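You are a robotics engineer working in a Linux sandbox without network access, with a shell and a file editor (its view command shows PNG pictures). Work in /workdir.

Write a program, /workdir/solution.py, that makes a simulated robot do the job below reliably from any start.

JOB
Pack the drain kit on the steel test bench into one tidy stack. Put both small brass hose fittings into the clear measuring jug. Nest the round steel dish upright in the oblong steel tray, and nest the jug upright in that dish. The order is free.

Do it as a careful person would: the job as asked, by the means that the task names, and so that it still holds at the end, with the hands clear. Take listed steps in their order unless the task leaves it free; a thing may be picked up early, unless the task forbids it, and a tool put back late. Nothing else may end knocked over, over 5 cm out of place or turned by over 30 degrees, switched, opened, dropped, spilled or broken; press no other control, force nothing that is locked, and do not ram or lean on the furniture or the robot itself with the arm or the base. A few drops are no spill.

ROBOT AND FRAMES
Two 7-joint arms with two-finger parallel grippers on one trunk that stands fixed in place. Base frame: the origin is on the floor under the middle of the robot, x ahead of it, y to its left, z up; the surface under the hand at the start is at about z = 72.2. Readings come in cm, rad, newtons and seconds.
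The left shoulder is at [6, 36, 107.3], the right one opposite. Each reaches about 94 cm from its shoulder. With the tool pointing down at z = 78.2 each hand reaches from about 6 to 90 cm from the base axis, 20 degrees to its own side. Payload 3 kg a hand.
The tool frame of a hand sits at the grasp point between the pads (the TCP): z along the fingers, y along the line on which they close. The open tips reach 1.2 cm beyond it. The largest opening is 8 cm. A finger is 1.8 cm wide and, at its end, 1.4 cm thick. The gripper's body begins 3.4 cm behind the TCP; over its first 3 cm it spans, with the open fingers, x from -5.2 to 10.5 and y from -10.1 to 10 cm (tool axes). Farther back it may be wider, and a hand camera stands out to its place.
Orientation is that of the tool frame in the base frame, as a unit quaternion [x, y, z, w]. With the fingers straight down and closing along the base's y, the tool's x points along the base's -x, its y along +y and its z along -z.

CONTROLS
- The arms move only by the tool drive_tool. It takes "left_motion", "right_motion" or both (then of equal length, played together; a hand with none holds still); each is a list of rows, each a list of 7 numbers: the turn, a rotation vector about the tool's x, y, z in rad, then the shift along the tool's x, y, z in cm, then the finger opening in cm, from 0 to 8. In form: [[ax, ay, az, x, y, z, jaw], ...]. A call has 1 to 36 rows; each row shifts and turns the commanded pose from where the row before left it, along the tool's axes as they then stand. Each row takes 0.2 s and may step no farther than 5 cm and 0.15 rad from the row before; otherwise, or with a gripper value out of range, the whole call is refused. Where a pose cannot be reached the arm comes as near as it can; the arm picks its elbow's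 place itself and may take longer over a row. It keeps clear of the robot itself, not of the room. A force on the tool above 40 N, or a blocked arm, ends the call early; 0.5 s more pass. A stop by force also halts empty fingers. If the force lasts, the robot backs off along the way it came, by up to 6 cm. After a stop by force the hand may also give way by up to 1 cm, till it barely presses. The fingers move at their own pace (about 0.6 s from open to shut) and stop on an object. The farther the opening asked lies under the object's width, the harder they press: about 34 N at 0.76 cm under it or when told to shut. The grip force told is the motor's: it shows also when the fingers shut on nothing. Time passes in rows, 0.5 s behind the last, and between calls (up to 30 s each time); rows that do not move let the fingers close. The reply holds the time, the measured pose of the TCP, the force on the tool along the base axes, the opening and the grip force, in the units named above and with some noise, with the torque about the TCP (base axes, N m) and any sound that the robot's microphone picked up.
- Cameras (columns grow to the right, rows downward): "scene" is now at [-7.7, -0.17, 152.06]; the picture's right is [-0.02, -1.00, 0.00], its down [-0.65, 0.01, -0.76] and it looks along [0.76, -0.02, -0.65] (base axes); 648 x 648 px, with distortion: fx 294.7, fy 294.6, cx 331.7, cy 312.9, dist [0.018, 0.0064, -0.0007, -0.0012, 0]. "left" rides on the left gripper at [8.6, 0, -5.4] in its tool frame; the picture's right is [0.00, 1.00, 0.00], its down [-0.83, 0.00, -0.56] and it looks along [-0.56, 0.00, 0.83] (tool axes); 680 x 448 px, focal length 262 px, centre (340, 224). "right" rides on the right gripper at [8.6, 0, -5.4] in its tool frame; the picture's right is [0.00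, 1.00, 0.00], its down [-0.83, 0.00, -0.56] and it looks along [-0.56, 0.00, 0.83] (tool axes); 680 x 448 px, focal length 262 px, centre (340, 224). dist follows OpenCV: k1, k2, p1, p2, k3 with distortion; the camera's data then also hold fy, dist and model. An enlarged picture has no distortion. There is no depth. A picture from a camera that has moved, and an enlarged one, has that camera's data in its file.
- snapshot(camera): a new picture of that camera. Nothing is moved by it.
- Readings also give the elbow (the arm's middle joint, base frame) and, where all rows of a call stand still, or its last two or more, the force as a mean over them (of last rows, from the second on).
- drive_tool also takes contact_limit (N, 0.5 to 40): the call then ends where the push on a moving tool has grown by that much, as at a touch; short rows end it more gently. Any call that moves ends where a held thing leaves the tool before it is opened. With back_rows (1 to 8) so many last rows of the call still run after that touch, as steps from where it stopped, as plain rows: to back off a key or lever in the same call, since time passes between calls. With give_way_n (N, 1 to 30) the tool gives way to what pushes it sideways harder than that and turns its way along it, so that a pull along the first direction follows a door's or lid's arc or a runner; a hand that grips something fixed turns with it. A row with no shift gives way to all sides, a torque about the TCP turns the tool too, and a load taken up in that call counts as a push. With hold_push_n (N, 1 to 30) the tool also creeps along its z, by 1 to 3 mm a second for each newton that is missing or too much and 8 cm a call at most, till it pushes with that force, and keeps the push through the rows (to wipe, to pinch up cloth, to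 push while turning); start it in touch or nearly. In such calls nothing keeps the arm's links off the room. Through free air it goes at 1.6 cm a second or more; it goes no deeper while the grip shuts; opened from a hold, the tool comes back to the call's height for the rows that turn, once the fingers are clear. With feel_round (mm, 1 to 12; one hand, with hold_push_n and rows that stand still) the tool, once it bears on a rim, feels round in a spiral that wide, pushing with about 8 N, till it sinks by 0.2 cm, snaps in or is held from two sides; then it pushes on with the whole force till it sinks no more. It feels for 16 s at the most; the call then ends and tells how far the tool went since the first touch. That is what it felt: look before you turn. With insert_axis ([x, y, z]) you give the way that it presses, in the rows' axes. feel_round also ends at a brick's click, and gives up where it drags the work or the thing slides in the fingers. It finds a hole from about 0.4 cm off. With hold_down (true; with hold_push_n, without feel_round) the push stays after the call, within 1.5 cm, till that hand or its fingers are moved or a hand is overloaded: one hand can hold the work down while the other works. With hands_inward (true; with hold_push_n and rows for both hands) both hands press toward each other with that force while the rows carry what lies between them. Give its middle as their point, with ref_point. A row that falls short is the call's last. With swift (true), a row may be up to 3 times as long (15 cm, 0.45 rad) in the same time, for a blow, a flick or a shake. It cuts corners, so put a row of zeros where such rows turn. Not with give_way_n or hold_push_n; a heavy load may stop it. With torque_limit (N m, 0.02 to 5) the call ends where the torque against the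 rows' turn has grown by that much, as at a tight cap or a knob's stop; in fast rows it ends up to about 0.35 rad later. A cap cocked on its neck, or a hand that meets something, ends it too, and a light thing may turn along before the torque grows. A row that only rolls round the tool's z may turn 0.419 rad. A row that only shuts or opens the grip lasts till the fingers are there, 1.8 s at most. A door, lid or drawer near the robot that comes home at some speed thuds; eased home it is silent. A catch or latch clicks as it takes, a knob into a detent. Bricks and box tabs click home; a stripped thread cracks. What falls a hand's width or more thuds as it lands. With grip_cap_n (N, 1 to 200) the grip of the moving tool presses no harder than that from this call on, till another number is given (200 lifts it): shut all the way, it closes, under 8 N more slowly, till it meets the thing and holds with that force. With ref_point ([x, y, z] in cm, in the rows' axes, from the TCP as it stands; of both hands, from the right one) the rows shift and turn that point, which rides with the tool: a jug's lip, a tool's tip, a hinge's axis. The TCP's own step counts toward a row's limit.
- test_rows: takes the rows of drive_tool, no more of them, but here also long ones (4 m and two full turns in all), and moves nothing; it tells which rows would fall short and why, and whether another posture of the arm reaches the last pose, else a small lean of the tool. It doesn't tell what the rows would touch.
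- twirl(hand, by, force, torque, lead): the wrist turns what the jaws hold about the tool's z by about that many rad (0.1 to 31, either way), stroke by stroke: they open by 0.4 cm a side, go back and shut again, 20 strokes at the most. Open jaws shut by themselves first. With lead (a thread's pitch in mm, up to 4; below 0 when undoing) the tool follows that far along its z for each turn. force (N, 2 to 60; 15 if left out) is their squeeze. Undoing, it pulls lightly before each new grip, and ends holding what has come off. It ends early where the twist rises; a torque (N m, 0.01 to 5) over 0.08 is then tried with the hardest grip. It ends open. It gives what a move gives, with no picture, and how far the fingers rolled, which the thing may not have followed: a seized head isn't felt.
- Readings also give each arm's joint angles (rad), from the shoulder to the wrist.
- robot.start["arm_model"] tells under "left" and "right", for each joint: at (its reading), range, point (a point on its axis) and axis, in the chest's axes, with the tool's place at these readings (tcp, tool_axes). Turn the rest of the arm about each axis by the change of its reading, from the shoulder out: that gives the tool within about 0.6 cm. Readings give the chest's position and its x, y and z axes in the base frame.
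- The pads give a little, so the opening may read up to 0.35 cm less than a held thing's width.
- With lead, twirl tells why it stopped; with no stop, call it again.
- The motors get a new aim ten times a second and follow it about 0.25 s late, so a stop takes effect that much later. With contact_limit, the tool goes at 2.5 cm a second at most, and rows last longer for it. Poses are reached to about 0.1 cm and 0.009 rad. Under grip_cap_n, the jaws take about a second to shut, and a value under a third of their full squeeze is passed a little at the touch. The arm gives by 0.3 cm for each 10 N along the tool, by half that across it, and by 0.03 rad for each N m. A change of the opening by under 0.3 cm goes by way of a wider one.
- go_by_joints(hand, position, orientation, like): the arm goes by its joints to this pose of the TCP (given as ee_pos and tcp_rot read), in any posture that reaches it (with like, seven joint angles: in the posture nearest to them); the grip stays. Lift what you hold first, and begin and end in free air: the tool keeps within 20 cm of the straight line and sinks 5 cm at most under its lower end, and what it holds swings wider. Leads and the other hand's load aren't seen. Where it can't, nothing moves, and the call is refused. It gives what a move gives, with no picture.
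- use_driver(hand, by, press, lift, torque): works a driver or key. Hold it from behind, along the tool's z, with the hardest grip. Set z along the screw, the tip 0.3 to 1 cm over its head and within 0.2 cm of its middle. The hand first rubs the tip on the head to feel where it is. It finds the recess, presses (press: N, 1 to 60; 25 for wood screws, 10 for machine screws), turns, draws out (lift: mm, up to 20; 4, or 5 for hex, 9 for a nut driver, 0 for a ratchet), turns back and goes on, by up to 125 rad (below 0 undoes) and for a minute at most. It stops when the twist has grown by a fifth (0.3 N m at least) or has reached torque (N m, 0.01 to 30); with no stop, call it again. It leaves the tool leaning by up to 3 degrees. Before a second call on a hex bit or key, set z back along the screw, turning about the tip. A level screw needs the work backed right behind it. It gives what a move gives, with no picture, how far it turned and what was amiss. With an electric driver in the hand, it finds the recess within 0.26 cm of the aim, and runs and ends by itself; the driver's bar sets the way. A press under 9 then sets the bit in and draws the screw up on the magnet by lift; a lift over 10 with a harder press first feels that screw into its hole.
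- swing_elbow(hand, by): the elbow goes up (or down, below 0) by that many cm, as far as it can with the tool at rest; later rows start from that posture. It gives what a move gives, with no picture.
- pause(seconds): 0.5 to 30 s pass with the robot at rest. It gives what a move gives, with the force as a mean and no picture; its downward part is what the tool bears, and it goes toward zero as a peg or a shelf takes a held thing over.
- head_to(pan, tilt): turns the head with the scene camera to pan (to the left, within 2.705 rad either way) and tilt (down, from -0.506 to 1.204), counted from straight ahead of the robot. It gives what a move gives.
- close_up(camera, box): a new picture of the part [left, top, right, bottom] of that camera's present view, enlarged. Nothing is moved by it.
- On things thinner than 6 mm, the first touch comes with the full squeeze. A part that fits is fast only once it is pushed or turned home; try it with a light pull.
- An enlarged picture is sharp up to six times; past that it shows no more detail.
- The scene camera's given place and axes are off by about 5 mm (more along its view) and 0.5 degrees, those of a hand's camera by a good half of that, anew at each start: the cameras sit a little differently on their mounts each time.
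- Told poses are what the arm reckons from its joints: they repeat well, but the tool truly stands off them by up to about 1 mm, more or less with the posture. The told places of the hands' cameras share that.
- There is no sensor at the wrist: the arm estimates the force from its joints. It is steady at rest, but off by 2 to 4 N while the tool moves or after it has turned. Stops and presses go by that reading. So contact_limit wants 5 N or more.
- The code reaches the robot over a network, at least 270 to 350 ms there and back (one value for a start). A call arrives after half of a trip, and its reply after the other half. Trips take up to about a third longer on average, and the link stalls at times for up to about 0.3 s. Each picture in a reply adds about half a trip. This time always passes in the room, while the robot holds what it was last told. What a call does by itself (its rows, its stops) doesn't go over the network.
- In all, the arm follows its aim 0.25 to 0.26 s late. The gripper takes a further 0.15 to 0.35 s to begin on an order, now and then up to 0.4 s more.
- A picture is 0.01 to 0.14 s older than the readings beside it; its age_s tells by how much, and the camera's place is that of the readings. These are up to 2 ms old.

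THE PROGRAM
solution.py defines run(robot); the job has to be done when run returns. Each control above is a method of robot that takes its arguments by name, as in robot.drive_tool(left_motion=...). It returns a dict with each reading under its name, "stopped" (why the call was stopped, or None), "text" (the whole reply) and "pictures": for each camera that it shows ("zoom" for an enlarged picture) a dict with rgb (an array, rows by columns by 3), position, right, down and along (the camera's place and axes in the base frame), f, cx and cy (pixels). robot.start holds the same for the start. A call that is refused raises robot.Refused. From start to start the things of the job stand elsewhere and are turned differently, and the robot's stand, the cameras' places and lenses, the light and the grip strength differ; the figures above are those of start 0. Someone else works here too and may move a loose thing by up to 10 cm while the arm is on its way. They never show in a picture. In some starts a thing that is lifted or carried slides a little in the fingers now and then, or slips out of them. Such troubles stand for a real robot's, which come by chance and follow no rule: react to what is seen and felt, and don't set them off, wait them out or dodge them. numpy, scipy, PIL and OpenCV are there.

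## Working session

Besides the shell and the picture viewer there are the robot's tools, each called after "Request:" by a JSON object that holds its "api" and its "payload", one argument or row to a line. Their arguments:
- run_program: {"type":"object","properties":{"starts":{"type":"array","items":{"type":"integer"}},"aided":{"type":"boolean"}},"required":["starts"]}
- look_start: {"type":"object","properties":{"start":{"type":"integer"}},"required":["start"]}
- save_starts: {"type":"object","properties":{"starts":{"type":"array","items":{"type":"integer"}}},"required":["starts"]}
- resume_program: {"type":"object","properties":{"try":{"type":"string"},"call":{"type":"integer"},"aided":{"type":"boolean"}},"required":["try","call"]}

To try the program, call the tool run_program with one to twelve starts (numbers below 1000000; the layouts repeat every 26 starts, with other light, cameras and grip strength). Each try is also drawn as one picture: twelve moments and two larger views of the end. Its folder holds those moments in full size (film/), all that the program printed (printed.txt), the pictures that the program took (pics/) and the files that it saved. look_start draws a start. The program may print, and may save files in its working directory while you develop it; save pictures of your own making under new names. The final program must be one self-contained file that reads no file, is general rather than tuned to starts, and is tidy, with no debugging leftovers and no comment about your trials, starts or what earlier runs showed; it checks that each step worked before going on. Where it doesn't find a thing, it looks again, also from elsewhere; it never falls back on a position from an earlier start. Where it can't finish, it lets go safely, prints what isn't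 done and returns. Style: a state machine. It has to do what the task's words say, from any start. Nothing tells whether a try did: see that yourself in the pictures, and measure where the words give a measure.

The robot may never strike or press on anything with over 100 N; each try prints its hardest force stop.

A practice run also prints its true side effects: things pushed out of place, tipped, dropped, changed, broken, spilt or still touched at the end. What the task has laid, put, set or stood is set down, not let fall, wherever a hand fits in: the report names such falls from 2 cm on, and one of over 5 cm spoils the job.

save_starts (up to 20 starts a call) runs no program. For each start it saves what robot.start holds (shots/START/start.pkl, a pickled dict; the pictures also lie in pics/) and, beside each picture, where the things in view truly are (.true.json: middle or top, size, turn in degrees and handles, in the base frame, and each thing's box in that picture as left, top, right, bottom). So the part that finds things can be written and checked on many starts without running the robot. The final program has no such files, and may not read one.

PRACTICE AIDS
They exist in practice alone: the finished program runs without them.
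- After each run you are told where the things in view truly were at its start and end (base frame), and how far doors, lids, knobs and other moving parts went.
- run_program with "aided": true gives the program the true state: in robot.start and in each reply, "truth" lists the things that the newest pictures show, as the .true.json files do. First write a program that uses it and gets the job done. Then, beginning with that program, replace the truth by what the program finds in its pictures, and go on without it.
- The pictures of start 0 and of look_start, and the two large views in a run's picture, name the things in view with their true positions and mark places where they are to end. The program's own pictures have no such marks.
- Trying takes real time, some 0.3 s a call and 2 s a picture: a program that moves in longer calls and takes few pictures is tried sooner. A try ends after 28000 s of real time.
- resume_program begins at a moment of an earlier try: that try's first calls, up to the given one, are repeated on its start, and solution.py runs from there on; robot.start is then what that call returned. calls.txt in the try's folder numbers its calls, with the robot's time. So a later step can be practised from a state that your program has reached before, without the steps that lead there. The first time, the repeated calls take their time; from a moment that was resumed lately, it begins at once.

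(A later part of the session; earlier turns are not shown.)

View /workdir/v/a.png

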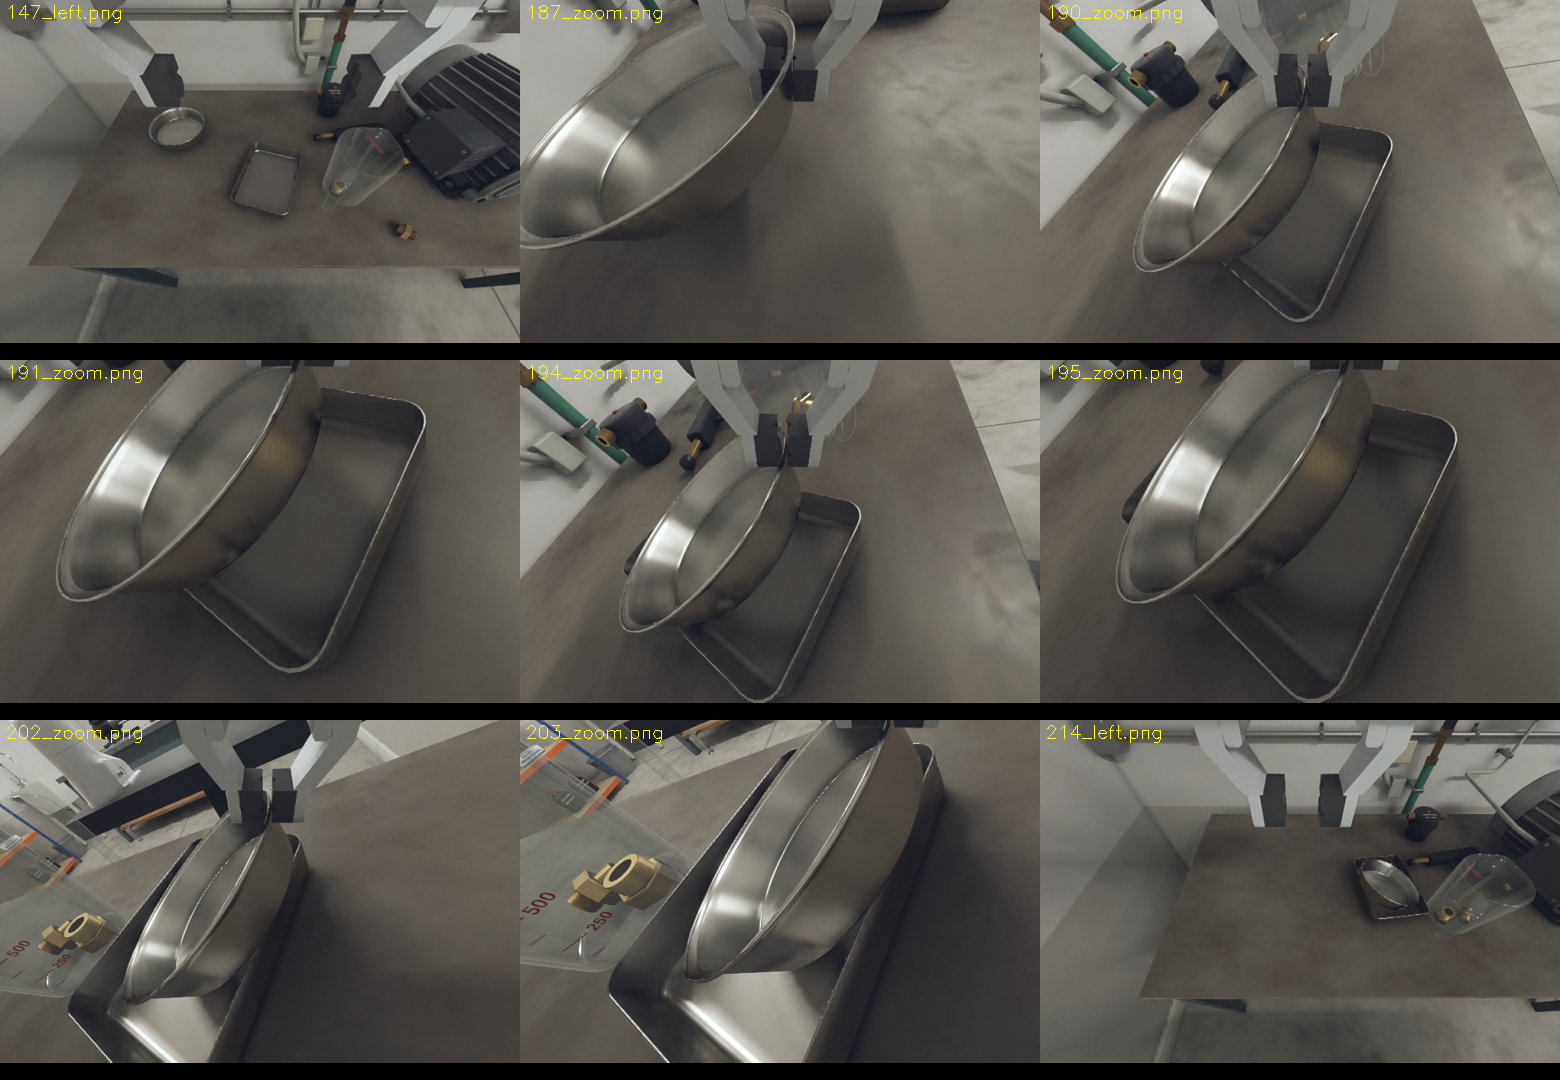

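```bash
cd /workdir && cat runs/065_start161/pics/202_zoom.json | tr -d ' \n' | cut -c1-500; echo; cat runs/065_start161/pics/175_left.json | tr -d ' \n' | cut -c1-500; echo; sed -n 1,60p parts/2_vision.py
```

```text
{"position":[73.79,22.6,86.3],"right":[-0.0113,-0.9334,0.3589],"down":[-0.7626,0.2401,0.6006],"along":[-0.6468,-0.2669,-0.7144],"f":266.4,"cx":333.8,"cy":228.1,"age_s":0.034}

{"position":[63.24,2.19,103.71],"right":[0.9959,0.0905,0.0017],"down":[0.0739,-0.824,0.5618],"along":[0.0522,-0.5594,-0.8272],"f":261.6,"cx":340.0,"cy":224.0,"age_s":0.052}



# ---------------------------------------------------------------- pictures

class View:
    """One picture with its camera model and a mask of the pixels that may be used."""

    def __init__(self, picture):
        self.rgb = np.asarray(picture["rgb"], np.float32)
        self.grey = self.rgb.mean(axis=2)
        red, green, blue = np.log(cv2.GaussianBlur(self.rgb, None, 1.2) + 8).transpose(2, 0, 1)
        self.warmth, self.redness = red - blue, red - green
        self.eye = np.array(picture["position"], float)
        self.axes = np.array([picture["right"], picture["down"], picture["along"]], float)
        self.focal = np.array([picture["f"], picture.get("fy", picture["f"])], float)
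        self.centre = np.array([picture["cx"], picture["cy"]], float) - 0.5
        self.dist = picture.get("dist")
        self.usable = np.ones(self.grey.shape, np.float32)
        self.grain = max(0.5, float(np.median(np.abs(np.diff(self.grey, axis=1)))))

    def depth(self, points):
        return (points - self.eye) @ self.axes[2]

    def steepness(self, point):
        """The sine of the angle at which the camera looks down on a point."""
        return (self.eye - point) @ UP / length(self.eye - point)

    def project(self, points):
        local = (points - self.eye) @ self.axes.T
        xy = np.clip(local[..., :2] / np.maximum(local[..., 2:], 1e-3), -20, 20)
        if self.dist is not None:
            k1, k2, p1, p2, k3 = self.dist
            xy = np.clip(xy, -2, 2)
            x, y = xy[..., 0], xy[..., 1]
            r2 = x * x + y * y
            gain = 1 + k1 * r2 + k2 * r2 ** 2 + k3 * r2 ** 3
            xy = np.stack([x * gain + 2 * p1 * x * y + p2 * (r2 + 2 * x * x),
                           y * gain + p1 * (r2 + 2 * y * y) + 2 * p2 * x * y], axis=-1)
        return self.centre + self.focal * xy

    @staticmethod
    def sample(image, pixels, border=cv2.BORDER_REPLICATE):
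        pixels = pixels.astype(np.float32)
        return cv2.remap(image, pixels.reshape(len(pixels), -1, 2), None, cv2.INTER_LINEAR,
                         borderMode=border).reshape(pixels.shape[:-1] + image.shape[2:])

    def shows(self, pixels):
        return self.sample(self.usable, pixels, cv2.BORDER_CONSTANT) > 0.99

    def moved(self, by):
        """This view with its camera's place and axes corrected by a pose."""
        view = copy.copy(self)
        view.eye, view.axes = by @ self.eye, self.axes @ by.R.T
        return view

    def without(self, *solids):
        """This view with the outlines of some convex solids, given by their corners, masked out."""
        view = copy.copy(self)
        view.usable = self.usable.copy()
        for corners in solids:
```

```bash
cd /workdir && ls && cmp solution.py final_065.py && echo same && wc -l parts/*.py && cat build.sh
```

```text
__pycache__
b0.pkl
b1.pkl
bench.pkl
brass.pkl
build.sh
cl66.pkl
debug.py
dev.py
diag.py
e1.py
e10.py
e2.py
e3.py
e4.py
e5.py
e6.py
e7.py
e8.py
e9.py
edit.py
exp2.py
exp3.py
exp4.py
exp5.py
exp6.py
exp7.py
final_042.py
final_051.py
final_053.py
final_063.py
final_065.py
held.pkl
heldposes.pkl
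injug.pkl
jugs.pkl
lib0.py
mkprobe.py
mont.py
ov.py
parts
parts_v1
parts_v10
parts_v11
parts_v2
parts_v3
parts_v4
parts_v5
parts_v6
parts_v7
parts_v8
parts_v9
perch.pkl
perchcal.pkl
pics
pre_wrap.py
probe.py
room1.py
room2.py
runs
shape1.py
shots
sol_dbg.py
sol_keep.py
solution.py
start0
stuck130.pkl
t1.py
t10.py
t11.py
t12.py
t13.py
t14.py
t15.py
t16.py
t17.py
t18.py
t2.py
t20.py
t21.py
t22.py
t23.py
t24.py
t25.py
t26.py
t27.py
t28.py
t29.py
t3.py
t30.py
t31.py
t32.py
t33.py
t34.py
t35.py
t36.py
t37.py
t38.py
t39.py
t4.py
t40.py
t41.py
t42.py
t43.py
t44.py
t45.py
t46.py
t47.py
t48.py
t49.py
t5.py
t50.py
t51.py
t52.py
t53.py
t54.py
t55.py
t56.py
t57.py
t58.py
t59.py
t6.py
t60.py
t61.py
t62.py
t63.py
t64.py
t65.py
t66.py
t67.py
t68.py
t69.py
t7.py
t70.py
t71.py
t72.py
t73.py
t74.py
t75.py
t76.py
t77.py
t78.py
t79.py
t8.py
t80.py
t81.py
t82.py
t83.py
t84.py
t85.py
t86.py
t9.py
tab.py
tip.npy
v
warm.pkl
same
  134 parts/1_head.py
  101 parts/2_vision.py
  249 parts/3_shapes.py
  191 parts/4_find.py
  218 parts/5_arm.py
  183 parts/6_room.py
  267 parts/7_scene.py
  523 parts/8_job.py
 1866 total
#!/bin/bash
cd /workdir; cat parts/[0-9]*.py > solution.py
[ "$1" = final ] || cat debug.py >> solution.py
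python -m py_compile solution.py && wc -l solution.py
```

```bash
cd /workdir && cat parts/8_job.py
```

```text
# ---------------------------------------------------------------- the job

class Job:
    """A state machine: each state does one step, checks it, and returns the state that comes next."""
    LOOKOUTS = {"left": ((4, 45), (12, 56), (2, 30)), "right": ((4, -3), (12, 10), (2, -18))}
    MOST_MISHAPS, MOST_STEPS, MOST_ASIDES = 20, 320, 6
    EASY_COST, EASY_REACH, BRINK = 8.0, 72.0, 7.0
    LEVEL, UPRIGHT, STEADY = 4.5, 10.0, 17.0

    def __init__(self, robot):
        self.link = Link(robot)
        self.arms = [Arm(self.link, side) for side in ("left", "right")]
        self.scene = Scene(self.link, self.arms)
        self.thing = None              # what is being moved
        self.receiver = None           # what it goes into; None sets it aside on the bench
        self.keep_from = []            # places and distances that a thing that is set aside should keep
        self.plan = None               # the grip that is under way, to take the thing or to let it go
        self.hold = None               # the tool's pose in the thing's frame, while it is held
        self.failed = []               # tool poses that came to nothing
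        self.alarms = []               # places from which the thing seemed to be gone as the hand closed in
        self.trim = np.zeros(3)        # how far off the tray's middle, as it is seen, the dish is set down
        self.heavy_side = np.zeros(3)  # how far the jug's weight has proved to lie off its seeming place, in its frame
        self.fumbles = 0               # mishaps since the thing was taken
        self.packed = 0                # fittings in the jug
        self.counted = False           # whether the jug was looked into since the last survey
        self.slid = None               # the fitting that was last slid to a better place
        self.surveys = self.mishaps = self.asides = self.stackings = 0

    def run(self):
        state, history = self.first_look, []
        for _ in range(self.MOST_STEPS):
            history.append(state)
            try:
                if history[-6:] == 6 * [state]:
                    raise Mishap("it does not settle")
                state = state()
            except Mishap as mishap:
                print(f"{state.__name__}: {mishap}")
                self.mishaps += 1
                state = self.recover
            if state is None or self.mishaps > self.MOST_MISHAPS:
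                break
        self.wind_up()

    # ---- what is left to do

    @property
    def arm(self):
        return self.plan.arm

    @property
    def has_fitting(self):
        return isinstance(self.thing.shape, Fitting)

    @property
    def aslant(self):
        return self.arm.pose.tilt < 176

    @property
    def load(self):
        """The held thing's surface in the tool frame, as low as it may come to hang."""
        return self.hold.inverse() @ (self.thing.shape.skin - self.thing.shape.sinks * UP)

    def nested(self, thing, receiver, off_centre, lean):
        """Whether a vessel sits in another with less than that lean; after many tries, any that it can keep will do."""
        lean, sunk = (lean, 1.0) if self.stackings < 7 else (self.STEADY, 1.8)
        return bool(thing.pose and receiver.pose and thing.pose.tilt < lean
                    and apart(thing.pose, receiver.pose) < off_centre
                    and abs(thing.pose.height - receiver.seat.height) < sunk)

    @property
    def dish_done(self):
        return self.nested(self.scene.dish, self.scene.tray, 2.5, self.UPRIGHT)

    @property
    def jug_done(self):
        return self.nested(self.scene.jug, self.scene.dish, 2.0, self.LEVEL if self.stackings < 5 else self.UPRIGHT)

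    # ---- planning

    def shunned(self, tool):
        return sum(4 * np.exp(-(length(tool.p - old.p) / 3) ** 2 - (length(tool.rotvec_to(old)) / 0.5) ** 2)
                   for old in self.failed if apart(tool, old) < 6)

    def balanced(self, placed):
        """Where the jug's weight bears between the tray's long walls, on which the dish would rock; and a cost."""
        along = self.scene.tray.pose.R[:, 1]
        overhang = placed.R @ (JUG.weight_with(self.scene.brass_middle) + self.heavy_side) @ along
        return placed.shifted(-np.clip(overhang, -0.9, 0.9) * along), min(4.0, (overhang / 0.7) ** 2)

    def beside(self, tool):
        """A fitting is let go off the jug's middle, and the second clear of the first. Gives a cost."""
        gap = apart(tool, self.scene.jug.pose @ Pose(self.scene.brass_middle))
        return bool(self.packed) * min(3.0, 6 * max(0, 3.2 - gap))

    def across_tray(self, tool):
        """The dish is centred best with both the fingers and the camera toward an end of the tray. Gives a cost."""
        fingers, camera = self.scene.tray.pose.inverse() @ tool @ [[0, 0, 0], Arm.CAMERA]
        return 1.5 * (fingers[0] / length(fingers[:2])) ** 2 + 3 * (camera[0] / length(camera[:2])) ** 4

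    def plan_release(self, arm, thing, receiver, hold, staying=False):
        """The best way to let go of a thing that is held so; staying prefers the way that it is turned now."""
        scene = self.scene
        holds = [hold]
        if receiver is scene.jug:
            holds = [grip.tool.shifted([0, aside, 0]) for grip in thing.shape.grips[2:7] for aside in (-1.6, 1.6)]
        room = scene.room(near=scene.stacked_with(receiver) if receiver else [], without=[thing])
        places = [(receiver.seat, 0)] if receiver else self.spare_places(room, thing)
        grips = []
        for (place, cost), yaw, held in itertools.product(places, range(-180, 180, 15 if receiver else 45), holds):
            placed = Pose(place.p) @ spun(heading(arm.pose.R[:, 1]) - heading(held.R[:, 1]) + yaw)
            if receiver is scene.jug:
                cost = ((180 - held.tilt) / 15) ** 2 + self.beside(placed @ held)
            elif receiver is scene.tray:
                cost = self.across_tray(placed @ held)
            elif receiver is scene.dish:
                placed, cost = self.balanced(placed)
            tool = placed @ held
            change = staying * (min(1.5, 3 * length(arm.pose.rotvec_to(tool))) + min(0.5, apart(arm.pose, tool) / 6))
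            grips.append(Grip(tool, thing.shape.let_go, cost + change + self.shunned(tool)))
        return room.cheapest(arm, grips, NO_POINTS if receiver is scene.jug else hold.inverse() @ thing.shape.skin)

    def replan_release(self, staying=False):
        plan = self.plan_release(self.arm, self.thing, self.receiver, self.hold, staying)
        if plan is None:
            raise Mishap(f"the {self.thing.name} cannot be put there as it is held")
        self.plan = plan

    def plan_slide(self):
        """A way to slide the held fitting to where it can be taken from straight above, and the grip at its end.

        That place should be neither by the bench's edge nor far from the jug.
        """
        arm, jaw, above = self.arm, self.thing.shape.let_go, Fitting.from_above
        room, best, best_way = self.scene.room(without=[self.thing]), None, None
        slides = [(cost + apart(way[-1], self.scene.jug.pose) / 6 + max(0, 10 - room.inward(way[-1].p)) / 2, way)
                  for cost, way in room.slides(Grip(arm.pose, jaw, 0), self.load) if len(way) > 2 and len(way) % 2]
        for cost, way in sorted(slides, key=lambda slide: slide[0]):
            end, bound = way[-1].shifted(-UP), best.cost if best else 3 * self.EASY_COST
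            regrips = [Grip(end @ self.hold.inverse() @ spun(side) @ above.tool, above.jaw, 0)
                       for side in range(0, 360, 60)]
            regrip = room.cheapest(arm, regrips, bound=(bound - cost) / 2)
            plan = regrip and room.cheapest(arm, [Grip(end, jaw, cost + 2 * regrip.cost)], self.load, bound)
            if plan:
                best, best_way = plan, way
        return best_way, best

    def spare_places(self, room, thing):
        """Free places on the bench: near the thing and both shoulders, but away from what it has to make room for."""
        places = []
        for spot in map(Pose, room.free_spots(min(thing.shape.reach, DISH.radius))):
            closeness = max(max(0, distance - apart(spot, place)) for place, distance in self.keep_from)
            places.append((spot, apart(spot, thing.pose) / 20 + max(0, self.stretch(spot)) / 3 + closeness))
        return sorted(places, key=lambda place: place[1])[:30]

    def plan_pick(self, thing, receiver, arms, without=(), staying=False):
        """The best grip on a thing with which the same arm can go on to put it into the receiver."""
        room, shape, best = self.scene.room(near=self.scene.stacked_with(thing), without=without), thing.shape, None
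        for arm in arms:
            grips, release = [], None
            for grip in shape.grips:
                if receiver and not (release and isinstance(shape, Fitting)):
                    release = self.plan_release(arm, thing, receiver, shape.sagging(grip.tool))
                    if release is None and isinstance(shape, Fitting):
                        break
                    if release is None:
                        continue
                for side, cost in shape.sides:
                    tool = thing.pose @ spun(side) @ grip.tool
                    turning = staying * min(2.0, (length(arm.pose.rotvec_to(tool)) / 0.8) ** 2)
                    onward = release.cost if receiver else 0
                    grips.append(Grip(tool, grip.jaw, grip.cost + cost + onward + turning + self.shunned(tool)))
            best = room.cheapest(arm, grips, bound=best.cost if best else np.inf) or best
        return best

    def stretch(self, place):
        """How far a place lies beyond the easy reach of the farther arm."""
        return max(apart(arm.base, place) for arm in self.arms) - self.EASY_REACH

    def take_on(self, thing, receiver, plan, keep_from=()):
        self.keep_from = keep_from or [(vessel.pose, 20) for vessel in self.scene.vessels if vessel is not thing]
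        self.asides += receiver is None
        self.thing, self.receiver, self.plan, self.alarms, self.fumbles = thing, receiver, plan, [], 0
        print(f"the {plan.arm.side} hand takes the {thing.name} to the {receiver.name if receiver else 'side'}")
        return self.approach

    def fetch(self, *things):
        """Takes on bringing one of these things to where both arms get at it, the farthest first; or gives None."""
        for thing in sorted(things, key=lambda thing: -self.stretch(thing.pose)):
            if self.stretch(thing.pose) > 4 and len(self.scene.stacked_with(thing)) == 1:
                plan = self.plan_pick(thing, None, self.arms)
                if plan:
                    return self.take_on(thing, None, plan)
        return None

    def make_room(self, thing, cost):
        """Takes on setting aside a vessel that makes a thing hard to grip; gives None if none does."""
        for blocker in (self.scene.jug, self.scene.dish):
            if blocker is not thing and on_bench(blocker.pose) and apart(blocker.pose, thing.pose) < 35:
                freed = self.plan_pick(thing, None, self.arms, without=[blocker])
                aside = freed and freed.cost + 4 < cost and self.plan_pick(blocker, None, self.arms)
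                if aside:
                    keep_from = [(place, 21) for place in freed.sweep if place.height < 27]
                    return self.take_on(blocker, None, aside, keep_from)
        return None

    def work_out(self, things, receiver):
        """Takes on the easiest of some things, or first what makes that easier; gives None if no hand gets there."""
        plans = [(self.plan_pick(thing, receiver, self.arms), thing) for thing in things]
        plan, thing = min(plans, key=lambda entry: entry[0].cost if entry[0] else np.inf)
        cost = plan.cost if plan else np.inf
        patient = self.asides < (self.MOST_ASIDES / 3 if plan else self.MOST_ASIDES)
        state = patient and cost > self.EASY_COST and self.make_room(thing, cost)
        if plan:
            return state or self.take_on(thing, receiver, plan)
        return state or (patient and receiver and self.fetch(thing, receiver))

    # ---- moves that several states share

    def travel(self, arm, goal, angles, onward=()):
        """With an empty hand, over everything."""
        far = apart(arm.pose, goal) > 6
        room = self.scene.room(unsure=[thing for thing in self.scene.vessels if thing.pose and far])
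        arm.glide(room.route(arm, goal, angles, onward, pace=3.0))
        if length(arm.pose.p - goal.p) > 0.5:
            arm.move(goal, **Arm.GENTLY)

    def park(self, arm):
        """An arm that is too twisted to follow any route rises as it can, and unwinds by its joints in free air."""
        if length(arm.pose.p - arm.home.p) < 2:
            return
        if self.scene.bench and arm.pose.height < 33:
            try:
                return self.travel(arm, arm.home, arm.home_angles)
            except Mishap:
                arm.move(*arm.chain.rising(arm.angles, 42 - arm.pose.height), **Arm.GENTLY)
        arm.swing(arm.home)

    def go_to_lookout(self, arm):
        """The one whose turn it is, or the next that the arm gets to."""
        for inward, along in np.roll(self.LOOKOUTS[arm.side], 1 - self.surveys, axis=0):
            with contextlib.suppress(Mishap):
                arm.swing(self.scene.bench @ Pose([inward, along, 38], pointing(0)))
                return
        raise Mishap(f"the {arm.side} hand does not get over the bench")

    def go_over(self, plan):
        for arm in self.arms:
            if arm is not plan.arm:
                self.park(arm)
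        plan.arm.jaw = plan.jaw
        self.travel(plan.arm, plan.hover, plan.angles, [plan.tool])

    def check_hold(self):
        """Makes sure that the thing is still held, and finds how it hangs."""
        low, high = self.thing.shape.held_gap
        if not low < self.arm.gap < high:
            raise Mishap(f"the {self.thing.name} is not in the fingers")
        if self.has_fitting:
            self.thing.pose = self.arm.pose @ self.hold.inverse()
        else:
            self.scene.look_in_hand(self.arm, self.thing, self.hold)
            self.hold = self.thing.pose.inverse() @ self.arm.pose

    def let_go(self):
        arm = self.arm
        arm.set_jaw(max(self.thing.shape.let_go, arm.gap + 0.8))
        self.hold = None
        arm.move(self.scene.room().hover(arm.pose), step=1.5)

    # ---- states

    def first_look(self):
        views = {camera: self.scene.view(picture, camera) for camera, picture in self.link.readings["pictures"].items()}
        return self.survey if self.scene.find_bench(views.pop("scene"), views.values()) else self.seek_bench

    def seek_bench(self):
        for arm in self.arms:
            self.park(arm)
        views = [self.scene.snapshot(arm.side) for arm in self.arms]
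        for pan in (-0.5, 0.5, 0.0):
            self.link.call("head_to", pan=pan, tilt=0.75)
            views.append(self.scene.snapshot("scene"))
        self.scene.find_bench(views.pop(), views)
        return self.survey

    def survey(self):
        """Both hands look over the bench, each time from other places."""
        self.plan = None
        if self.scene.bench is None:
            return self.seek_bench
        self.surveys += 1
        for arm in self.arms:
            self.park(arm)
        for arm in self.arms:
            self.go_to_lookout(arm)
        self.scene.survey()
        self.counted = False
        return self.choose

    def choose(self):
        scene, self.plan = self.scene, None
        if self.packed < 2 and self.mishaps < 0.7 * self.MOST_MISHAPS:
            return self.choose_fitting
        if not self.dish_done:
            jug_in_the_way = apart(scene.jug.pose, scene.dish.pose) < DISH.radius
            state = self.work_out([scene.jug], None) if jug_in_the_way else self.work_out([scene.dish], scene.tray)
        elif not self.jug_done:
            state = self.work_out([scene.jug], scene.dish)
        else:
            return None
        if not state:
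            self.stackings += 2
            raise Mishap("no hand can get at the vessel that comes next")
        return state

    def choose_fitting(self):
        """Goes for the plain fittings first; where one is missing, looks into the jug and then at lesser brass."""
        scene = self.scene
        state = scene.loose_fittings and self.work_out(scene.loose_fittings, scene.jug)
        if state or not self.counted:
            return state or self.count
        if not scene.doubtful:
            raise Mishap("a fitting is not to be seen, or out of reach")
        scene.take_up_doubtful()
        return self.choose

    def count(self):
        """A fitting that is missing may have slipped into the jug."""
        self.counted = True
        plans = [self.plan_release(arm, Thing("fitting", UNION), self.scene.jug, None) for arm in self.arms]
        for plan in sorted(filter(None, plans), key=lambda plan: plan.cost)[:1]:
            self.go_over(plan)
            self.scene.look(plan.arm, self.scene.jug)
            self.packed = max(self.packed, self.scene.look_into_jug(plan.arm))
        return self.choose

    def approach(self):
        """Goes over the thing, looks at it from close by, and plans the grip anew."""
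        arm, before = self.arm, self.thing.pose
        self.go_over(self.plan)
        self.scene.look(arm, self.thing)
        if self.receiver is self.scene.tray and self.dish_done:
            return self.choose
        if self.receiver is self.scene.dish and apart(arm.pose, self.thing.pose) < 10:
            self.scene.look_into_jug(arm)
        plan = self.plan_pick(self.thing, self.receiver, [arm], staying=True)
        if plan is None or plan.cost > max(self.EASY_COST, self.plan.cost + 4):
            self.failed.append(self.plan.tool)
            return self.choose
        self.plan = plan
        if apart(before, self.thing.pose) > 3:
            return self.approach
        if length(plan.hover.p - arm.pose.p) > 5 or length(arm.pose.rotvec_to(plan.hover)) > 0.7:
            self.go_over(plan)
        return self.close_in

    def close_in(self):
        """Stops just short of the thing and looks once more: it may have been moved meanwhile.

        Where this look has already raised a false alarm, the one from above counts.
        """
        arm, plan, thing, before = self.arm, self.plan, self.thing, self.thing.pose
        arm.jaw = plan.jaw
        arm.move(plan.hover, plan.tool.backed(4.5), **Arm.GENTLY)
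        if self.scene.glance(arm, thing) and apart(before, thing.pose) < 0.6:
            plan.tool = plan.tool.shifted((thing.pose.p - before.p) * [1, 1, 0])
            return self.grasp
        thing.pose = before
        if any(apart(before, place) < 0.7 for place in self.alarms):
            return self.grasp
        self.alarms.append(before)
        arm.move(plan.hover, **Arm.GENTLY)
        return self.approach

    def grasp(self):
        arm, low, high = self.arm, *self.thing.shape.held_gap
        try:
            arm.move(self.plan.tool.backed(4.0), self.plan.tool, step=0.3, contact_limit=12)
        except Mishap:
            if not self.has_fitting or length(arm.pose.p - self.plan.tool.p) > 0.8:
                raise
        arm.set_jaw(0)
        if not low < arm.gap < high:
            raise Mishap(f"the fingers did not close on the {self.thing.name}")
        self.hold = self.thing.shape.sagging(self.thing.pose.inverse() @ arm.pose)
        awkward = self.aslant or self.scene.room().inward(arm.pose.p) < self.BRINK
        return self.slide_out if self.has_fitting and awkward and self.thing is not self.slid else self.lift

    def slide_out(self):
        """Held aslant or by the bench's edge, a fitting could tumble far if it fell: it first goes to a better place.

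        A hand that leans sets it down there, to take it anew from above.
        """
        way, plan = self.plan_slide()
        if plan is None or not self.arm.can_follow(way):
            return self.lift
        if self.aslant:
            self.plan, self.receiver = plan, None
        self.arm.move(*way[1:], **Arm.GENTLY)
        self.check_hold()
        self.slid = self.thing
        return self.lift if self.receiver else self.set_down

    def lift(self):
        arm, room = self.arm, self.scene.room(without=[self.thing])
        arm.move(room.drawn_back(arm.pose, 4) if self.has_fitting else arm.pose.shifted(4 * UP), step=1.0)
        self.check_hold()
        self.replan_release()
        return self.carry

    def carry(self):
        """Takes the thing to just above where it goes, looks there, and comes back to this until both agree."""
        arm, thing, receiver, scene = self.arm, self.thing, self.receiver, self.scene
        room = scene.room(without=[thing], unsure=[receiver] if receiver else [])
        upright = self.hold.inverse() if (self.plan.tool @ self.hold.inverse()).tilt < 25 else None
        way = room.route(arm, self.plan.tool, self.plan.angles, pace=1.8, load=self.load, upright=upright)
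        arm.glide(way, step=2.0)
        self.check_hold()
        if receiver:
            scene.look(arm, receiver)
        self.replan_release(staying=True)
        if apart(arm.pose, self.plan.tool) > 1.0 or length(arm.pose.rotvec_to(self.plan.tool)) > 0.06:
            return self.carry
        return self.drop_in if receiver is scene.jug else self.perch if receiver is scene.tray else self.set_down

    def drop_in(self):
        """No hand fits into the jug: the fingers go as deep into it as they can."""
        arm, scene = self.arm, self.scene
        arm.move(Pose([*self.plan.tool.p[:2], arm.pose.p[2]], self.plan.tool.R), self.plan.tool, **Arm.GENTLY)
        self.check_hold()
        scene.loose_fittings.remove(self.thing)
        self.let_go()
        if not scene.look_into_jug(arm):
            raise Mishap("the fitting does not show in the jug")
        self.packed += 1
        return self.choose

    def perch(self):
        """The dish rests on the tray's long walls with little to spare, so it is centred just above them."""
        arm, scene = self.arm, self.scene
        goal = self.plan.tool
        for _ in range(4):
            arm.move(goal.shifted(2.0 * UP), **Arm.GENTLY)
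            goal = scene.perch_for(arm, self.hold).shifted(self.trim)
            self.hold = scene.dish.pose.inverse() @ arm.pose
            if apart(arm.pose, goal) < 0.2 and length(arm.pose.rotvec_to(goal)) < 0.025:
                break
        else:
            raise Mishap("the dish does not come to rest over the tray")
        arm.move(goal.shifted(0.5 * UP), **Arm.GENTLY)
        arm.move(goal.shifted(0.05 * UP), **Arm.GENTLY)
        return self.release

    def set_down(self):
        self.arm.move(self.plan.tool.shifted(1.1 * UP), **Arm.GENTLY)
        self.arm.touch_down(2.2, 1.8)
        return self.release

    def release(self):
        arm, scene = self.arm, self.scene
        self.thing.pose = arm.pose @ self.hold.inverse()
        self.let_go()
        self.stackings += bool(self.receiver)
        if self.receiver is scene.dish:
            scene.look(arm, scene.dish)
        scene.look(arm, self.thing)
        if self.receiver is scene.tray and not self.dish_done:
            across = scene.tray.pose.R[:, 0]
            self.trim -= 0.15 * np.sign((scene.dish.pose.p - scene.tray.pose.p) @ across) * across
        if self.receiver is scene.dish and scene.jug.pose.tilt > self.LEVEL:
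            self.heavy_side += 0.5 * toward(heading(scene.jug.pose.R[:, 2]) - scene.jug.pose.yaw)
        return self.survey if self.fumbles and not self.receiver else self.choose

    def recover(self):
        """With the thing still held, tries once more and then sets it aside; else frees the hand and looks anew."""
        if self.plan is None:
            return self.survey
        arm, (low, high) = self.arm, self.thing.shape.held_gap
        self.failed.append(self.plan.tool)
        self.fumbles += 1
        if self.hold:
            arm.set_jaw(0)
            if low < arm.gap < high and self.fumbles < 4:
                if self.fumbles == 2 and self.receiver:
                    self.receiver, self.keep_from = None, [(self.receiver.pose, 25)]
                self.replan_release()
                return self.carry
            if arm.gap > low:
                self.put_down_here()
            self.thing.pose = (arm.pose @ self.hold.inverse()).levelled()
        plan, self.plan, self.hold = self.plan, None, None
        arm.set_jaw(max(plan.jaw, arm.gap))
        arm.move(self.scene.room().drawn_back(arm.pose, 0), step=1.5)
        return self.survey

    def put_down_here(self):
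        """Lowers the held thing until it bears on something."""
        with contextlib.suppress(Mishap):
            self.arm.move(self.arm.pose.shifted((1 - self.arm.pose.height) * UP), step=0.5, contact_limit=8)

    def wind_up(self):
        """Lets go safely, takes the hands away and tells what is not done."""
        try:
            if self.hold:
                self.put_down_here()
                self.let_go()
            for arm in self.arms:
                self.park(arm)
        except Mishap as mishap:
            print(f"wind_up: {mishap}")
        goals = {"both fittings into the jug": self.packed >= 2, "the dish into the tray": self.dish_done,
                 "the jug into the dish": self.jug_done}
        left = [goal for goal, done in goals.items() if not done]
        left += [f"the {thing.name} upright" for thing in self.scene.vessels
                 if thing.pose and thing.pose.tilt > self.UPRIGHT]
        print("Not done: " + "; ".join(left) if left else "The drain kit is packed.")


def run(robot):
    Job(robot).run()
```

```bash
cd /workdir && cat parts/7_scene.py
```

```text
# ---------------------------------------------------------------- keeping track of the things

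def on_bench(pose):
    return pose.tilt < 5 and pose.height < 1.0


class Scene:
    """What is known of the bench and the things on it, and the looking that keeps it up to date."""
    FITTING_WIDTH = 2.3

    def __init__(self, link, arms):
        self.link, self.arms = link, arms
        self.bench, self.clutter = None, NO_POINTS
        self.overview = None             # a picture of the bench from the head
        self.tray, self.dish, self.jug = Thing("tray", TRAY), Thing("dish", DISH), Thing("jug", JUG)
        self.vessels = [self.jug, self.dish, self.tray]
        self.loose_fittings = []
        self.doubtful = []               # lesser patches of brass, which may be fittings as well
        self.lookalikes = []             # places where a close look showed no fitting
        self.brass_middle = np.zeros(3)  # the middle of the fittings in the jug, in its frame

    def room(self, near=(), without=(), unsure=()):
        things = [thing for thing in self.vessels + self.loose_fittings if thing.pose and thing not in without]
        return Room(self.bench, self.arms, self.clutter, [thing for thing in things if thing in near],
                    [thing for thing in things if thing not in near], unsure)

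    def stacked_with(self, thing):
        return [thing] + [other for other in self.vessels if other is not thing and apart(other.pose, thing.pose) < 5]

    def view(self, picture, camera):
        """A picture with the robot's own arms masked out."""
        view = next((arm.own_view(picture) for arm in self.arms if arm.side == camera), None) or View(picture)
        for arm in self.arms:
            fingers = [arm.pose @ corners(box) for box in finger_boxes(arm.gap)]
            view = view.without(*(fingers if arm.side == camera else arm.solids()))
        return view

    def snapshot(self, camera):
        return self.view(self.link.call("snapshot", camera=camera)["pictures"][camera], camera)

    def close_up(self, arm, thing, margin=2.5):
        box = arm.box_around(np.vstack([thing.skin + offset for offset in ring(margin, 0, 6)]))
        if box is None:
            return self.snapshot(arm.side)
        return self.view(self.link.call("close_up", camera=arm.side, box=box)["pictures"]["zoom"], arm.side)

    def uncovered(self, view, thing):
        """The view without what may hide a vessel: the motor, and for the tray also the dish."""
        covers = [self.dish.skin] if thing is self.tray and self.dish.pose else []
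        return view.without(*BENCH.motor_at(self.bench), *covers)

    def find_bench(self, overview, views):
        self.overview, views = overview, [overview, *views]
        guess = search(BENCH, views, Chart(standing((0, 0)), (-20, -140), (160, 160), 1.0), 1, 1.0)[0]
        return self.settle_bench(guess, views)

    def settle_bench(self, guess, views):
        """Refines the bench's pose; tells whether the pictures bear it out."""
        matches = {slide: fit(BENCH, guess @ Pose([0, slide, 0]), views, (2, 3, 0.1, 0.1, 0.1, 2), (2.5, 1.5, 1, 0.7))
                   for slide in (-8, -4, 0, 4, 8)}
        best = matches[max(matches, key=lambda slide: matches[slide].share - 0.005 * abs(slide))]
        self.bench = standing(best.pose.p, best.pose.yaw)
        return best.share > BENCH.good_share

    def in_dish(self, pose):
        return bool(self.dish.pose and apart(pose, self.dish.pose) < DISH.radius - 2)

    def resting(self, place, yaw=0.0):
        """The pose of a fitting that stands at that place: on the bench, or in the dish."""
        return standing(place, yaw, self.dish.seat.height if self.in_dish(Pose(place)) else 0.0)

    def expected(self, thing):
        """Where a vessel is likely to be: where it was, or settled into the vessel under it."""
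        if thing.pose is None:
            return []
        if thing is self.jug and self.in_dish(thing.pose):
            within = self.dish.pose.inverse() @ thing.pose
            return [self.dish.pose @ Pose([*within.p[:2], DISH.seat], turn("z", within.yaw))]
        if thing is self.dish and self.tray.pose and apart(thing.pose, self.tray.pose) < 5:
            slipped = [self.tray.pose @ Pose([1.8 * side, 0, 1.35], turn("y", -14 * side)) for side in (1, -1)]
            return [thing.pose, *slipped, *(self.tray.seat @ Pose(R=turn("x", rocked)) for rocked in (0, -7, 7))]
        return [thing.pose]

    def fit_vessel(self, thing, guess, view, spread, reaches):
        """It does not speak against the tray that the dish on it hides much of its rim."""
        match, dish = fit(thing.shape, guess, [view], spread, reaches), self.dish.pose
        if thing is self.tray and dish and not on_bench(dish) and apart(match.pose, dish) < 5:
            match.hidden = 0.35
        return match

    def match(self, thing, view, guesses):
        """The best fit from any of these guesses; what nearly stands on the bench is taken to stand there.

        The dish may also lie at any slant, if that fits clearly better.
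        """
        tries = [(guess, ON_BENCH if on_bench(guess) else SEATED, 0.0) for guess in guesses]
        tries += [(guess, LOOSE, 0.05) for guess in guesses if thing is self.dish]
        best = max(((self.fit_vessel(thing, guess, view, spread, reaches), handicap)
                    for guess, spread, handicap in tries for reaches in (WIDE, NARROW)),
                   key=lambda entry: entry[0].score - entry[1])[0]
        if on_bench(best.pose):
            best = self.fit_vessel(thing, standing(best.pose.p, best.pose.yaw), view, ON_BENCH, NARROW)
            best.pose = standing(best.pose.p, best.pose.yaw)
        return best

    def search_near(self, thing, view, distance):
        heights = {0.0} if on_bench(thing.pose) else {0.0, min(thing.pose.height, 4.0)}
        half = np.full(2, distance + thing.shape.reach)
        charts = [Chart(standing(thing.pose.p, 0, height), -half, half, 0.3) for height in heights]
        return [pose for chart in charts for pose in search(thing.shape, [view], chart, 3, 0.4)]

    def confirm(self, arm, thing, afresh=False):
        """Looks closely where a vessel should be; tells whether it is there, and takes over its pose if so."""
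        view = self.uncovered(self.close_up(arm, thing), thing)
        match = self.match(thing, view, self.expected(thing) + (self.search_near(thing, view, 3) if afresh else []))
        faint = thing is self.jug and self.in_dish(match.pose) and not on_bench(match.pose)
        found = match.share > thing.shape.good_share * (0.65 if faint else 1) and match.seen > 0.2
        if found:
            thing.pose = match.pose
        return found

    def pick_out(self, thing, candidates):
        """Has the arms look closely at their likeliest candidates for a vessel until one holds up."""
        known = thing.pose
        for arm, match in sorted(candidates, key=lambda candidate: -candidate[1].score)[:3]:
            thing.pose = match.pose
            if self.confirm(arm, thing, afresh=True):
                return
        thing.pose = known
        raise Mishap(f"the {thing.name} is not to be seen")

    def glance(self, arm, thing):
        return self.confirm_fitting(arm, thing) if thing in self.loose_fittings else self.confirm(arm, thing)

    def look(self, arm, thing):
        """Finds a thing where it should be or somewhere around there."""
        if self.glance(arm, thing):
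            return
        if thing in self.loose_fittings:
            self.lookalikes.append(thing.pose)
            raise Mishap("no fitting shows there from close by")
        view = self.uncovered(self.snapshot(arm.side), thing)
        self.pick_out(thing, [(arm, self.match(thing, view, [guess])) for guess in self.search_near(thing, view, 14)])

    @staticmethod
    def fit_in_hand(arm, thing, hold, view):
        """A vessel may have drooped, swung about the pads or slid down since it was held so."""
        def merit(match):
            found = match.pose.inverse() @ arm.pose
            return match.share - 0.25 * length(hold.rotvec_to(found)) - 0.03 * length(found.p - hold.p)

        changes = np.vstack([lattice([0], (0, -2, 2, -6, 6, -12, 12), (0, 0.7, 1.4)),
                             lattice((-2, 2, -5, 5), [0], [0])])
        holds = [hold.shifted(slide * UP) @ Pose(R=turn("xy", (droop, swing))) for droop, swing, slide in changes]
        best = max((fit(thing.shape, arm.pose @ held.inverse(), [view], IN_HAND, CLOSE, held.p) for held in holds),
                   key=merit)
        if best.share < 0.75 * thing.shape.good_share:
            raise Mishap(f"the {thing.name} does not hang in the hand as it should")
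        thing.pose = best.pose

    def look_in_hand(self, arm, thing, hold):
        thing.pose = arm.pose @ hold.inverse()
        self.fit_in_hand(arm, thing, hold, self.close_up(arm, thing))
        risen = (thing.pose @ hold.p - arm.pose.p) @ UP
        thing.pose = thing.pose.shifted(-max(0, risen - 0.3) * UP)

    def perch_for(self, arm, hold):
        """The tool pose that sets the held dish level on the middle of the tray, both measured in one picture."""
        view = self.snapshot(arm.side)
        self.fit_in_hand(arm, self.dish, hold, view)
        tray = fit(TRAY, self.tray.pose, [view.without(self.dish.skin)], ON_BENCH, CLOSE)
        if tray.share < 0.35:
            raise Mishap("the tray does not show under the dish")
        return Pose(tray.pose.p + TRAY.seat * UP, self.dish.pose.levelled().R) @ self.dish.pose.inverse() @ arm.pose

    def brass(self, view, chart):
        """The place and the width of each patch of brass outside the jug that might be a fitting."""
        inside = JUG.foot_radius + 2 * self.jug.pose.height
        return [(Thing("fitting", UNION, self.resting(place)), width)
                for place, width in brass_spots(view, chart, self.bench)
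                if width > 1.4 and apart(Pose(place), self.jug.pose) > inside]

    def letdowns(self, spot):
        return sum(apart(spot.pose, place) < 3 for place in self.lookalikes)

    def outline_fitting(self, arm, spot):
        """The best fit of either fitting's outline to a patch of brass, and which of them that is."""
        view, chart = self.close_up(arm, spot), Chart(spot.pose, (-3.5, -3.5), (3.5, 3.5), 0.08)
        return max(((fit(shape, guess, [view], reaches=(0.3, 0.2, 0.12)), shape) for shape in (UNION, NIPPLE)
                    for guess in search(shape, [view], chart, 2, 0.15)), key=lambda entry: entry[0].score)

    def confirm_fitting(self, arm, fitting):
        """Takes the nearest brass that has a fitting's outline or, as when it lies on its side, at least its width.

        A camera that is low down shows no useful outline, and tells the distance only roughly.
        """
        view, others = self.snapshot(arm.side), [other for other in self.loose_fittings if other is not fitting]
        spots = self.brass(view, Chart(Pose(fitting.pose.p), (-15, -15), (15, 15), 0.12))
        for spot, width in sorted(spots, key=lambda entry: apart(entry[0].pose, fitting.pose))[:3]:
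            place = spot.pose.p
            if any(apart(spot.pose, other.pose) < 2.5 for other in others):
                continue
            if view.steepness(place + 1.6 * UP) > 0.47:
                match, shape = self.outline_fitting(arm, spot)
                if match.score > shape.good_share and apart(match.pose, spot.pose) < 1.8:
                    fitting.shape, fitting.pose = shape, self.resting(match.pose.p, match.pose.yaw)
                    return True
            else:
                sight = toward(heading(place - view.eye))
                place = place - np.clip((place - fitting.pose.p) @ sight, -1, 1) * sight
            if width > self.FITTING_WIDTH:
                fitting.pose = self.resting(place, fitting.pose.yaw)
                return True
        return False

    def look_into_jug(self, arm):
        """Tells how many fittings show on the jug's floor, and notes their middle. Through the wall, brass is pale."""
        chart = Chart(Pose(self.jug.pose.p), (-5, -5), (5, 5), 0.1)
        floor = length(chart.points - self.jug.pose.p) < JUG.foot_radius
        plain, warmer = brass_cells(self.snapshot(arm.side), chart, self.bench, 2.9)
        pale = warmer > np.percentile(warmer[floor], 40) + 0.07
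        brass = ndimage.binary_fill_holes(ndimage.binary_opening((plain | pale) & floor, iterations=2))
        count = int(np.digitize(brass.sum() * chart.cell ** 2, (4.5, 14.5))) if (plain & brass).sum() > 50 else 0
        if count:
            middle = cv2.minAreaRect(np.float32(chart.points[brass][:, :2]))[0]
            self.brass_middle = self.jug.pose.levelled().inverse() @ [*middle, self.jug.pose.p[2]]
        return count

    def sort_brass(self, views):
        """Tells the plain fittings on the bench from the doubtful patches."""
        chart = Chart(self.bench, (-2, -BENCH.half_width), (BENCH.depth - 6, BENCH.half_width), 0.15)
        self.loose_fittings, self.doubtful = [], []
        spots = [entry for view in views for entry in self.brass(view, chart)]
        for spot, width in sorted(spots, key=lambda entry: -entry[1]):
            wide, letdowns = width > self.FITTING_WIDTH, self.letdowns(spot)
            new = all(apart(spot.pose, other.pose) > 3 for other in self.loose_fittings + self.doubtful)
            if new and (wide or letdowns < 2):
                (self.loose_fittings if wide and not letdowns else self.doubtful).append(spot)
        self.doubtful.sort(key=self.letdowns)

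    def survey(self):
        """Finds everything anew with both hands' cameras."""
        views = {arm: self.snapshot(arm.side) for arm in self.arms}
        if not self.settle_bench(self.bench, list(views.values())):
            self.bench = None
            raise Mishap("the bench is not where it seemed to be")
        chart = Chart(self.bench, (-8, -84), (65, 84), 0.4)
        for thing in (self.dish, self.tray, self.jug):
            clear = {arm: self.uncovered(view, thing) for arm, view in views.items()}
            guesses = self.expected(thing) + search(thing.shape, clear.values(), chart, 4)
            self.pick_out(thing, [max(((arm, self.match(thing, view, [guess])) for arm, view in clear.items()),
                                      key=lambda candidate: candidate[1].score) for guess in guesses])
        self.sort_brass(views.values())
        covers = [self.jug.skin, *BENCH.motor_at(self.bench)]
        self.overview = self.overview.without(*covers)
        self.clutter = find_clutter([view.without(*covers) for view in views.values()], self.overview, self.bench)
        self.discount(self.bench @ BENCH.skin, *(thing.skin for thing in self.vessels + self.loose_fittings))

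    def discount(self, *skins):
        """What shows on or over a known thing is no clutter."""
        self.clutter = self.clutter[KDTree(np.vstack(skins)[:, :2]).query(self.clutter[:, :2])[0] > 2]

    def take_up_doubtful(self):
        self.loose_fittings.append(self.doubtful.pop(0))
        self.discount(self.loose_fittings[-1].skin)
```

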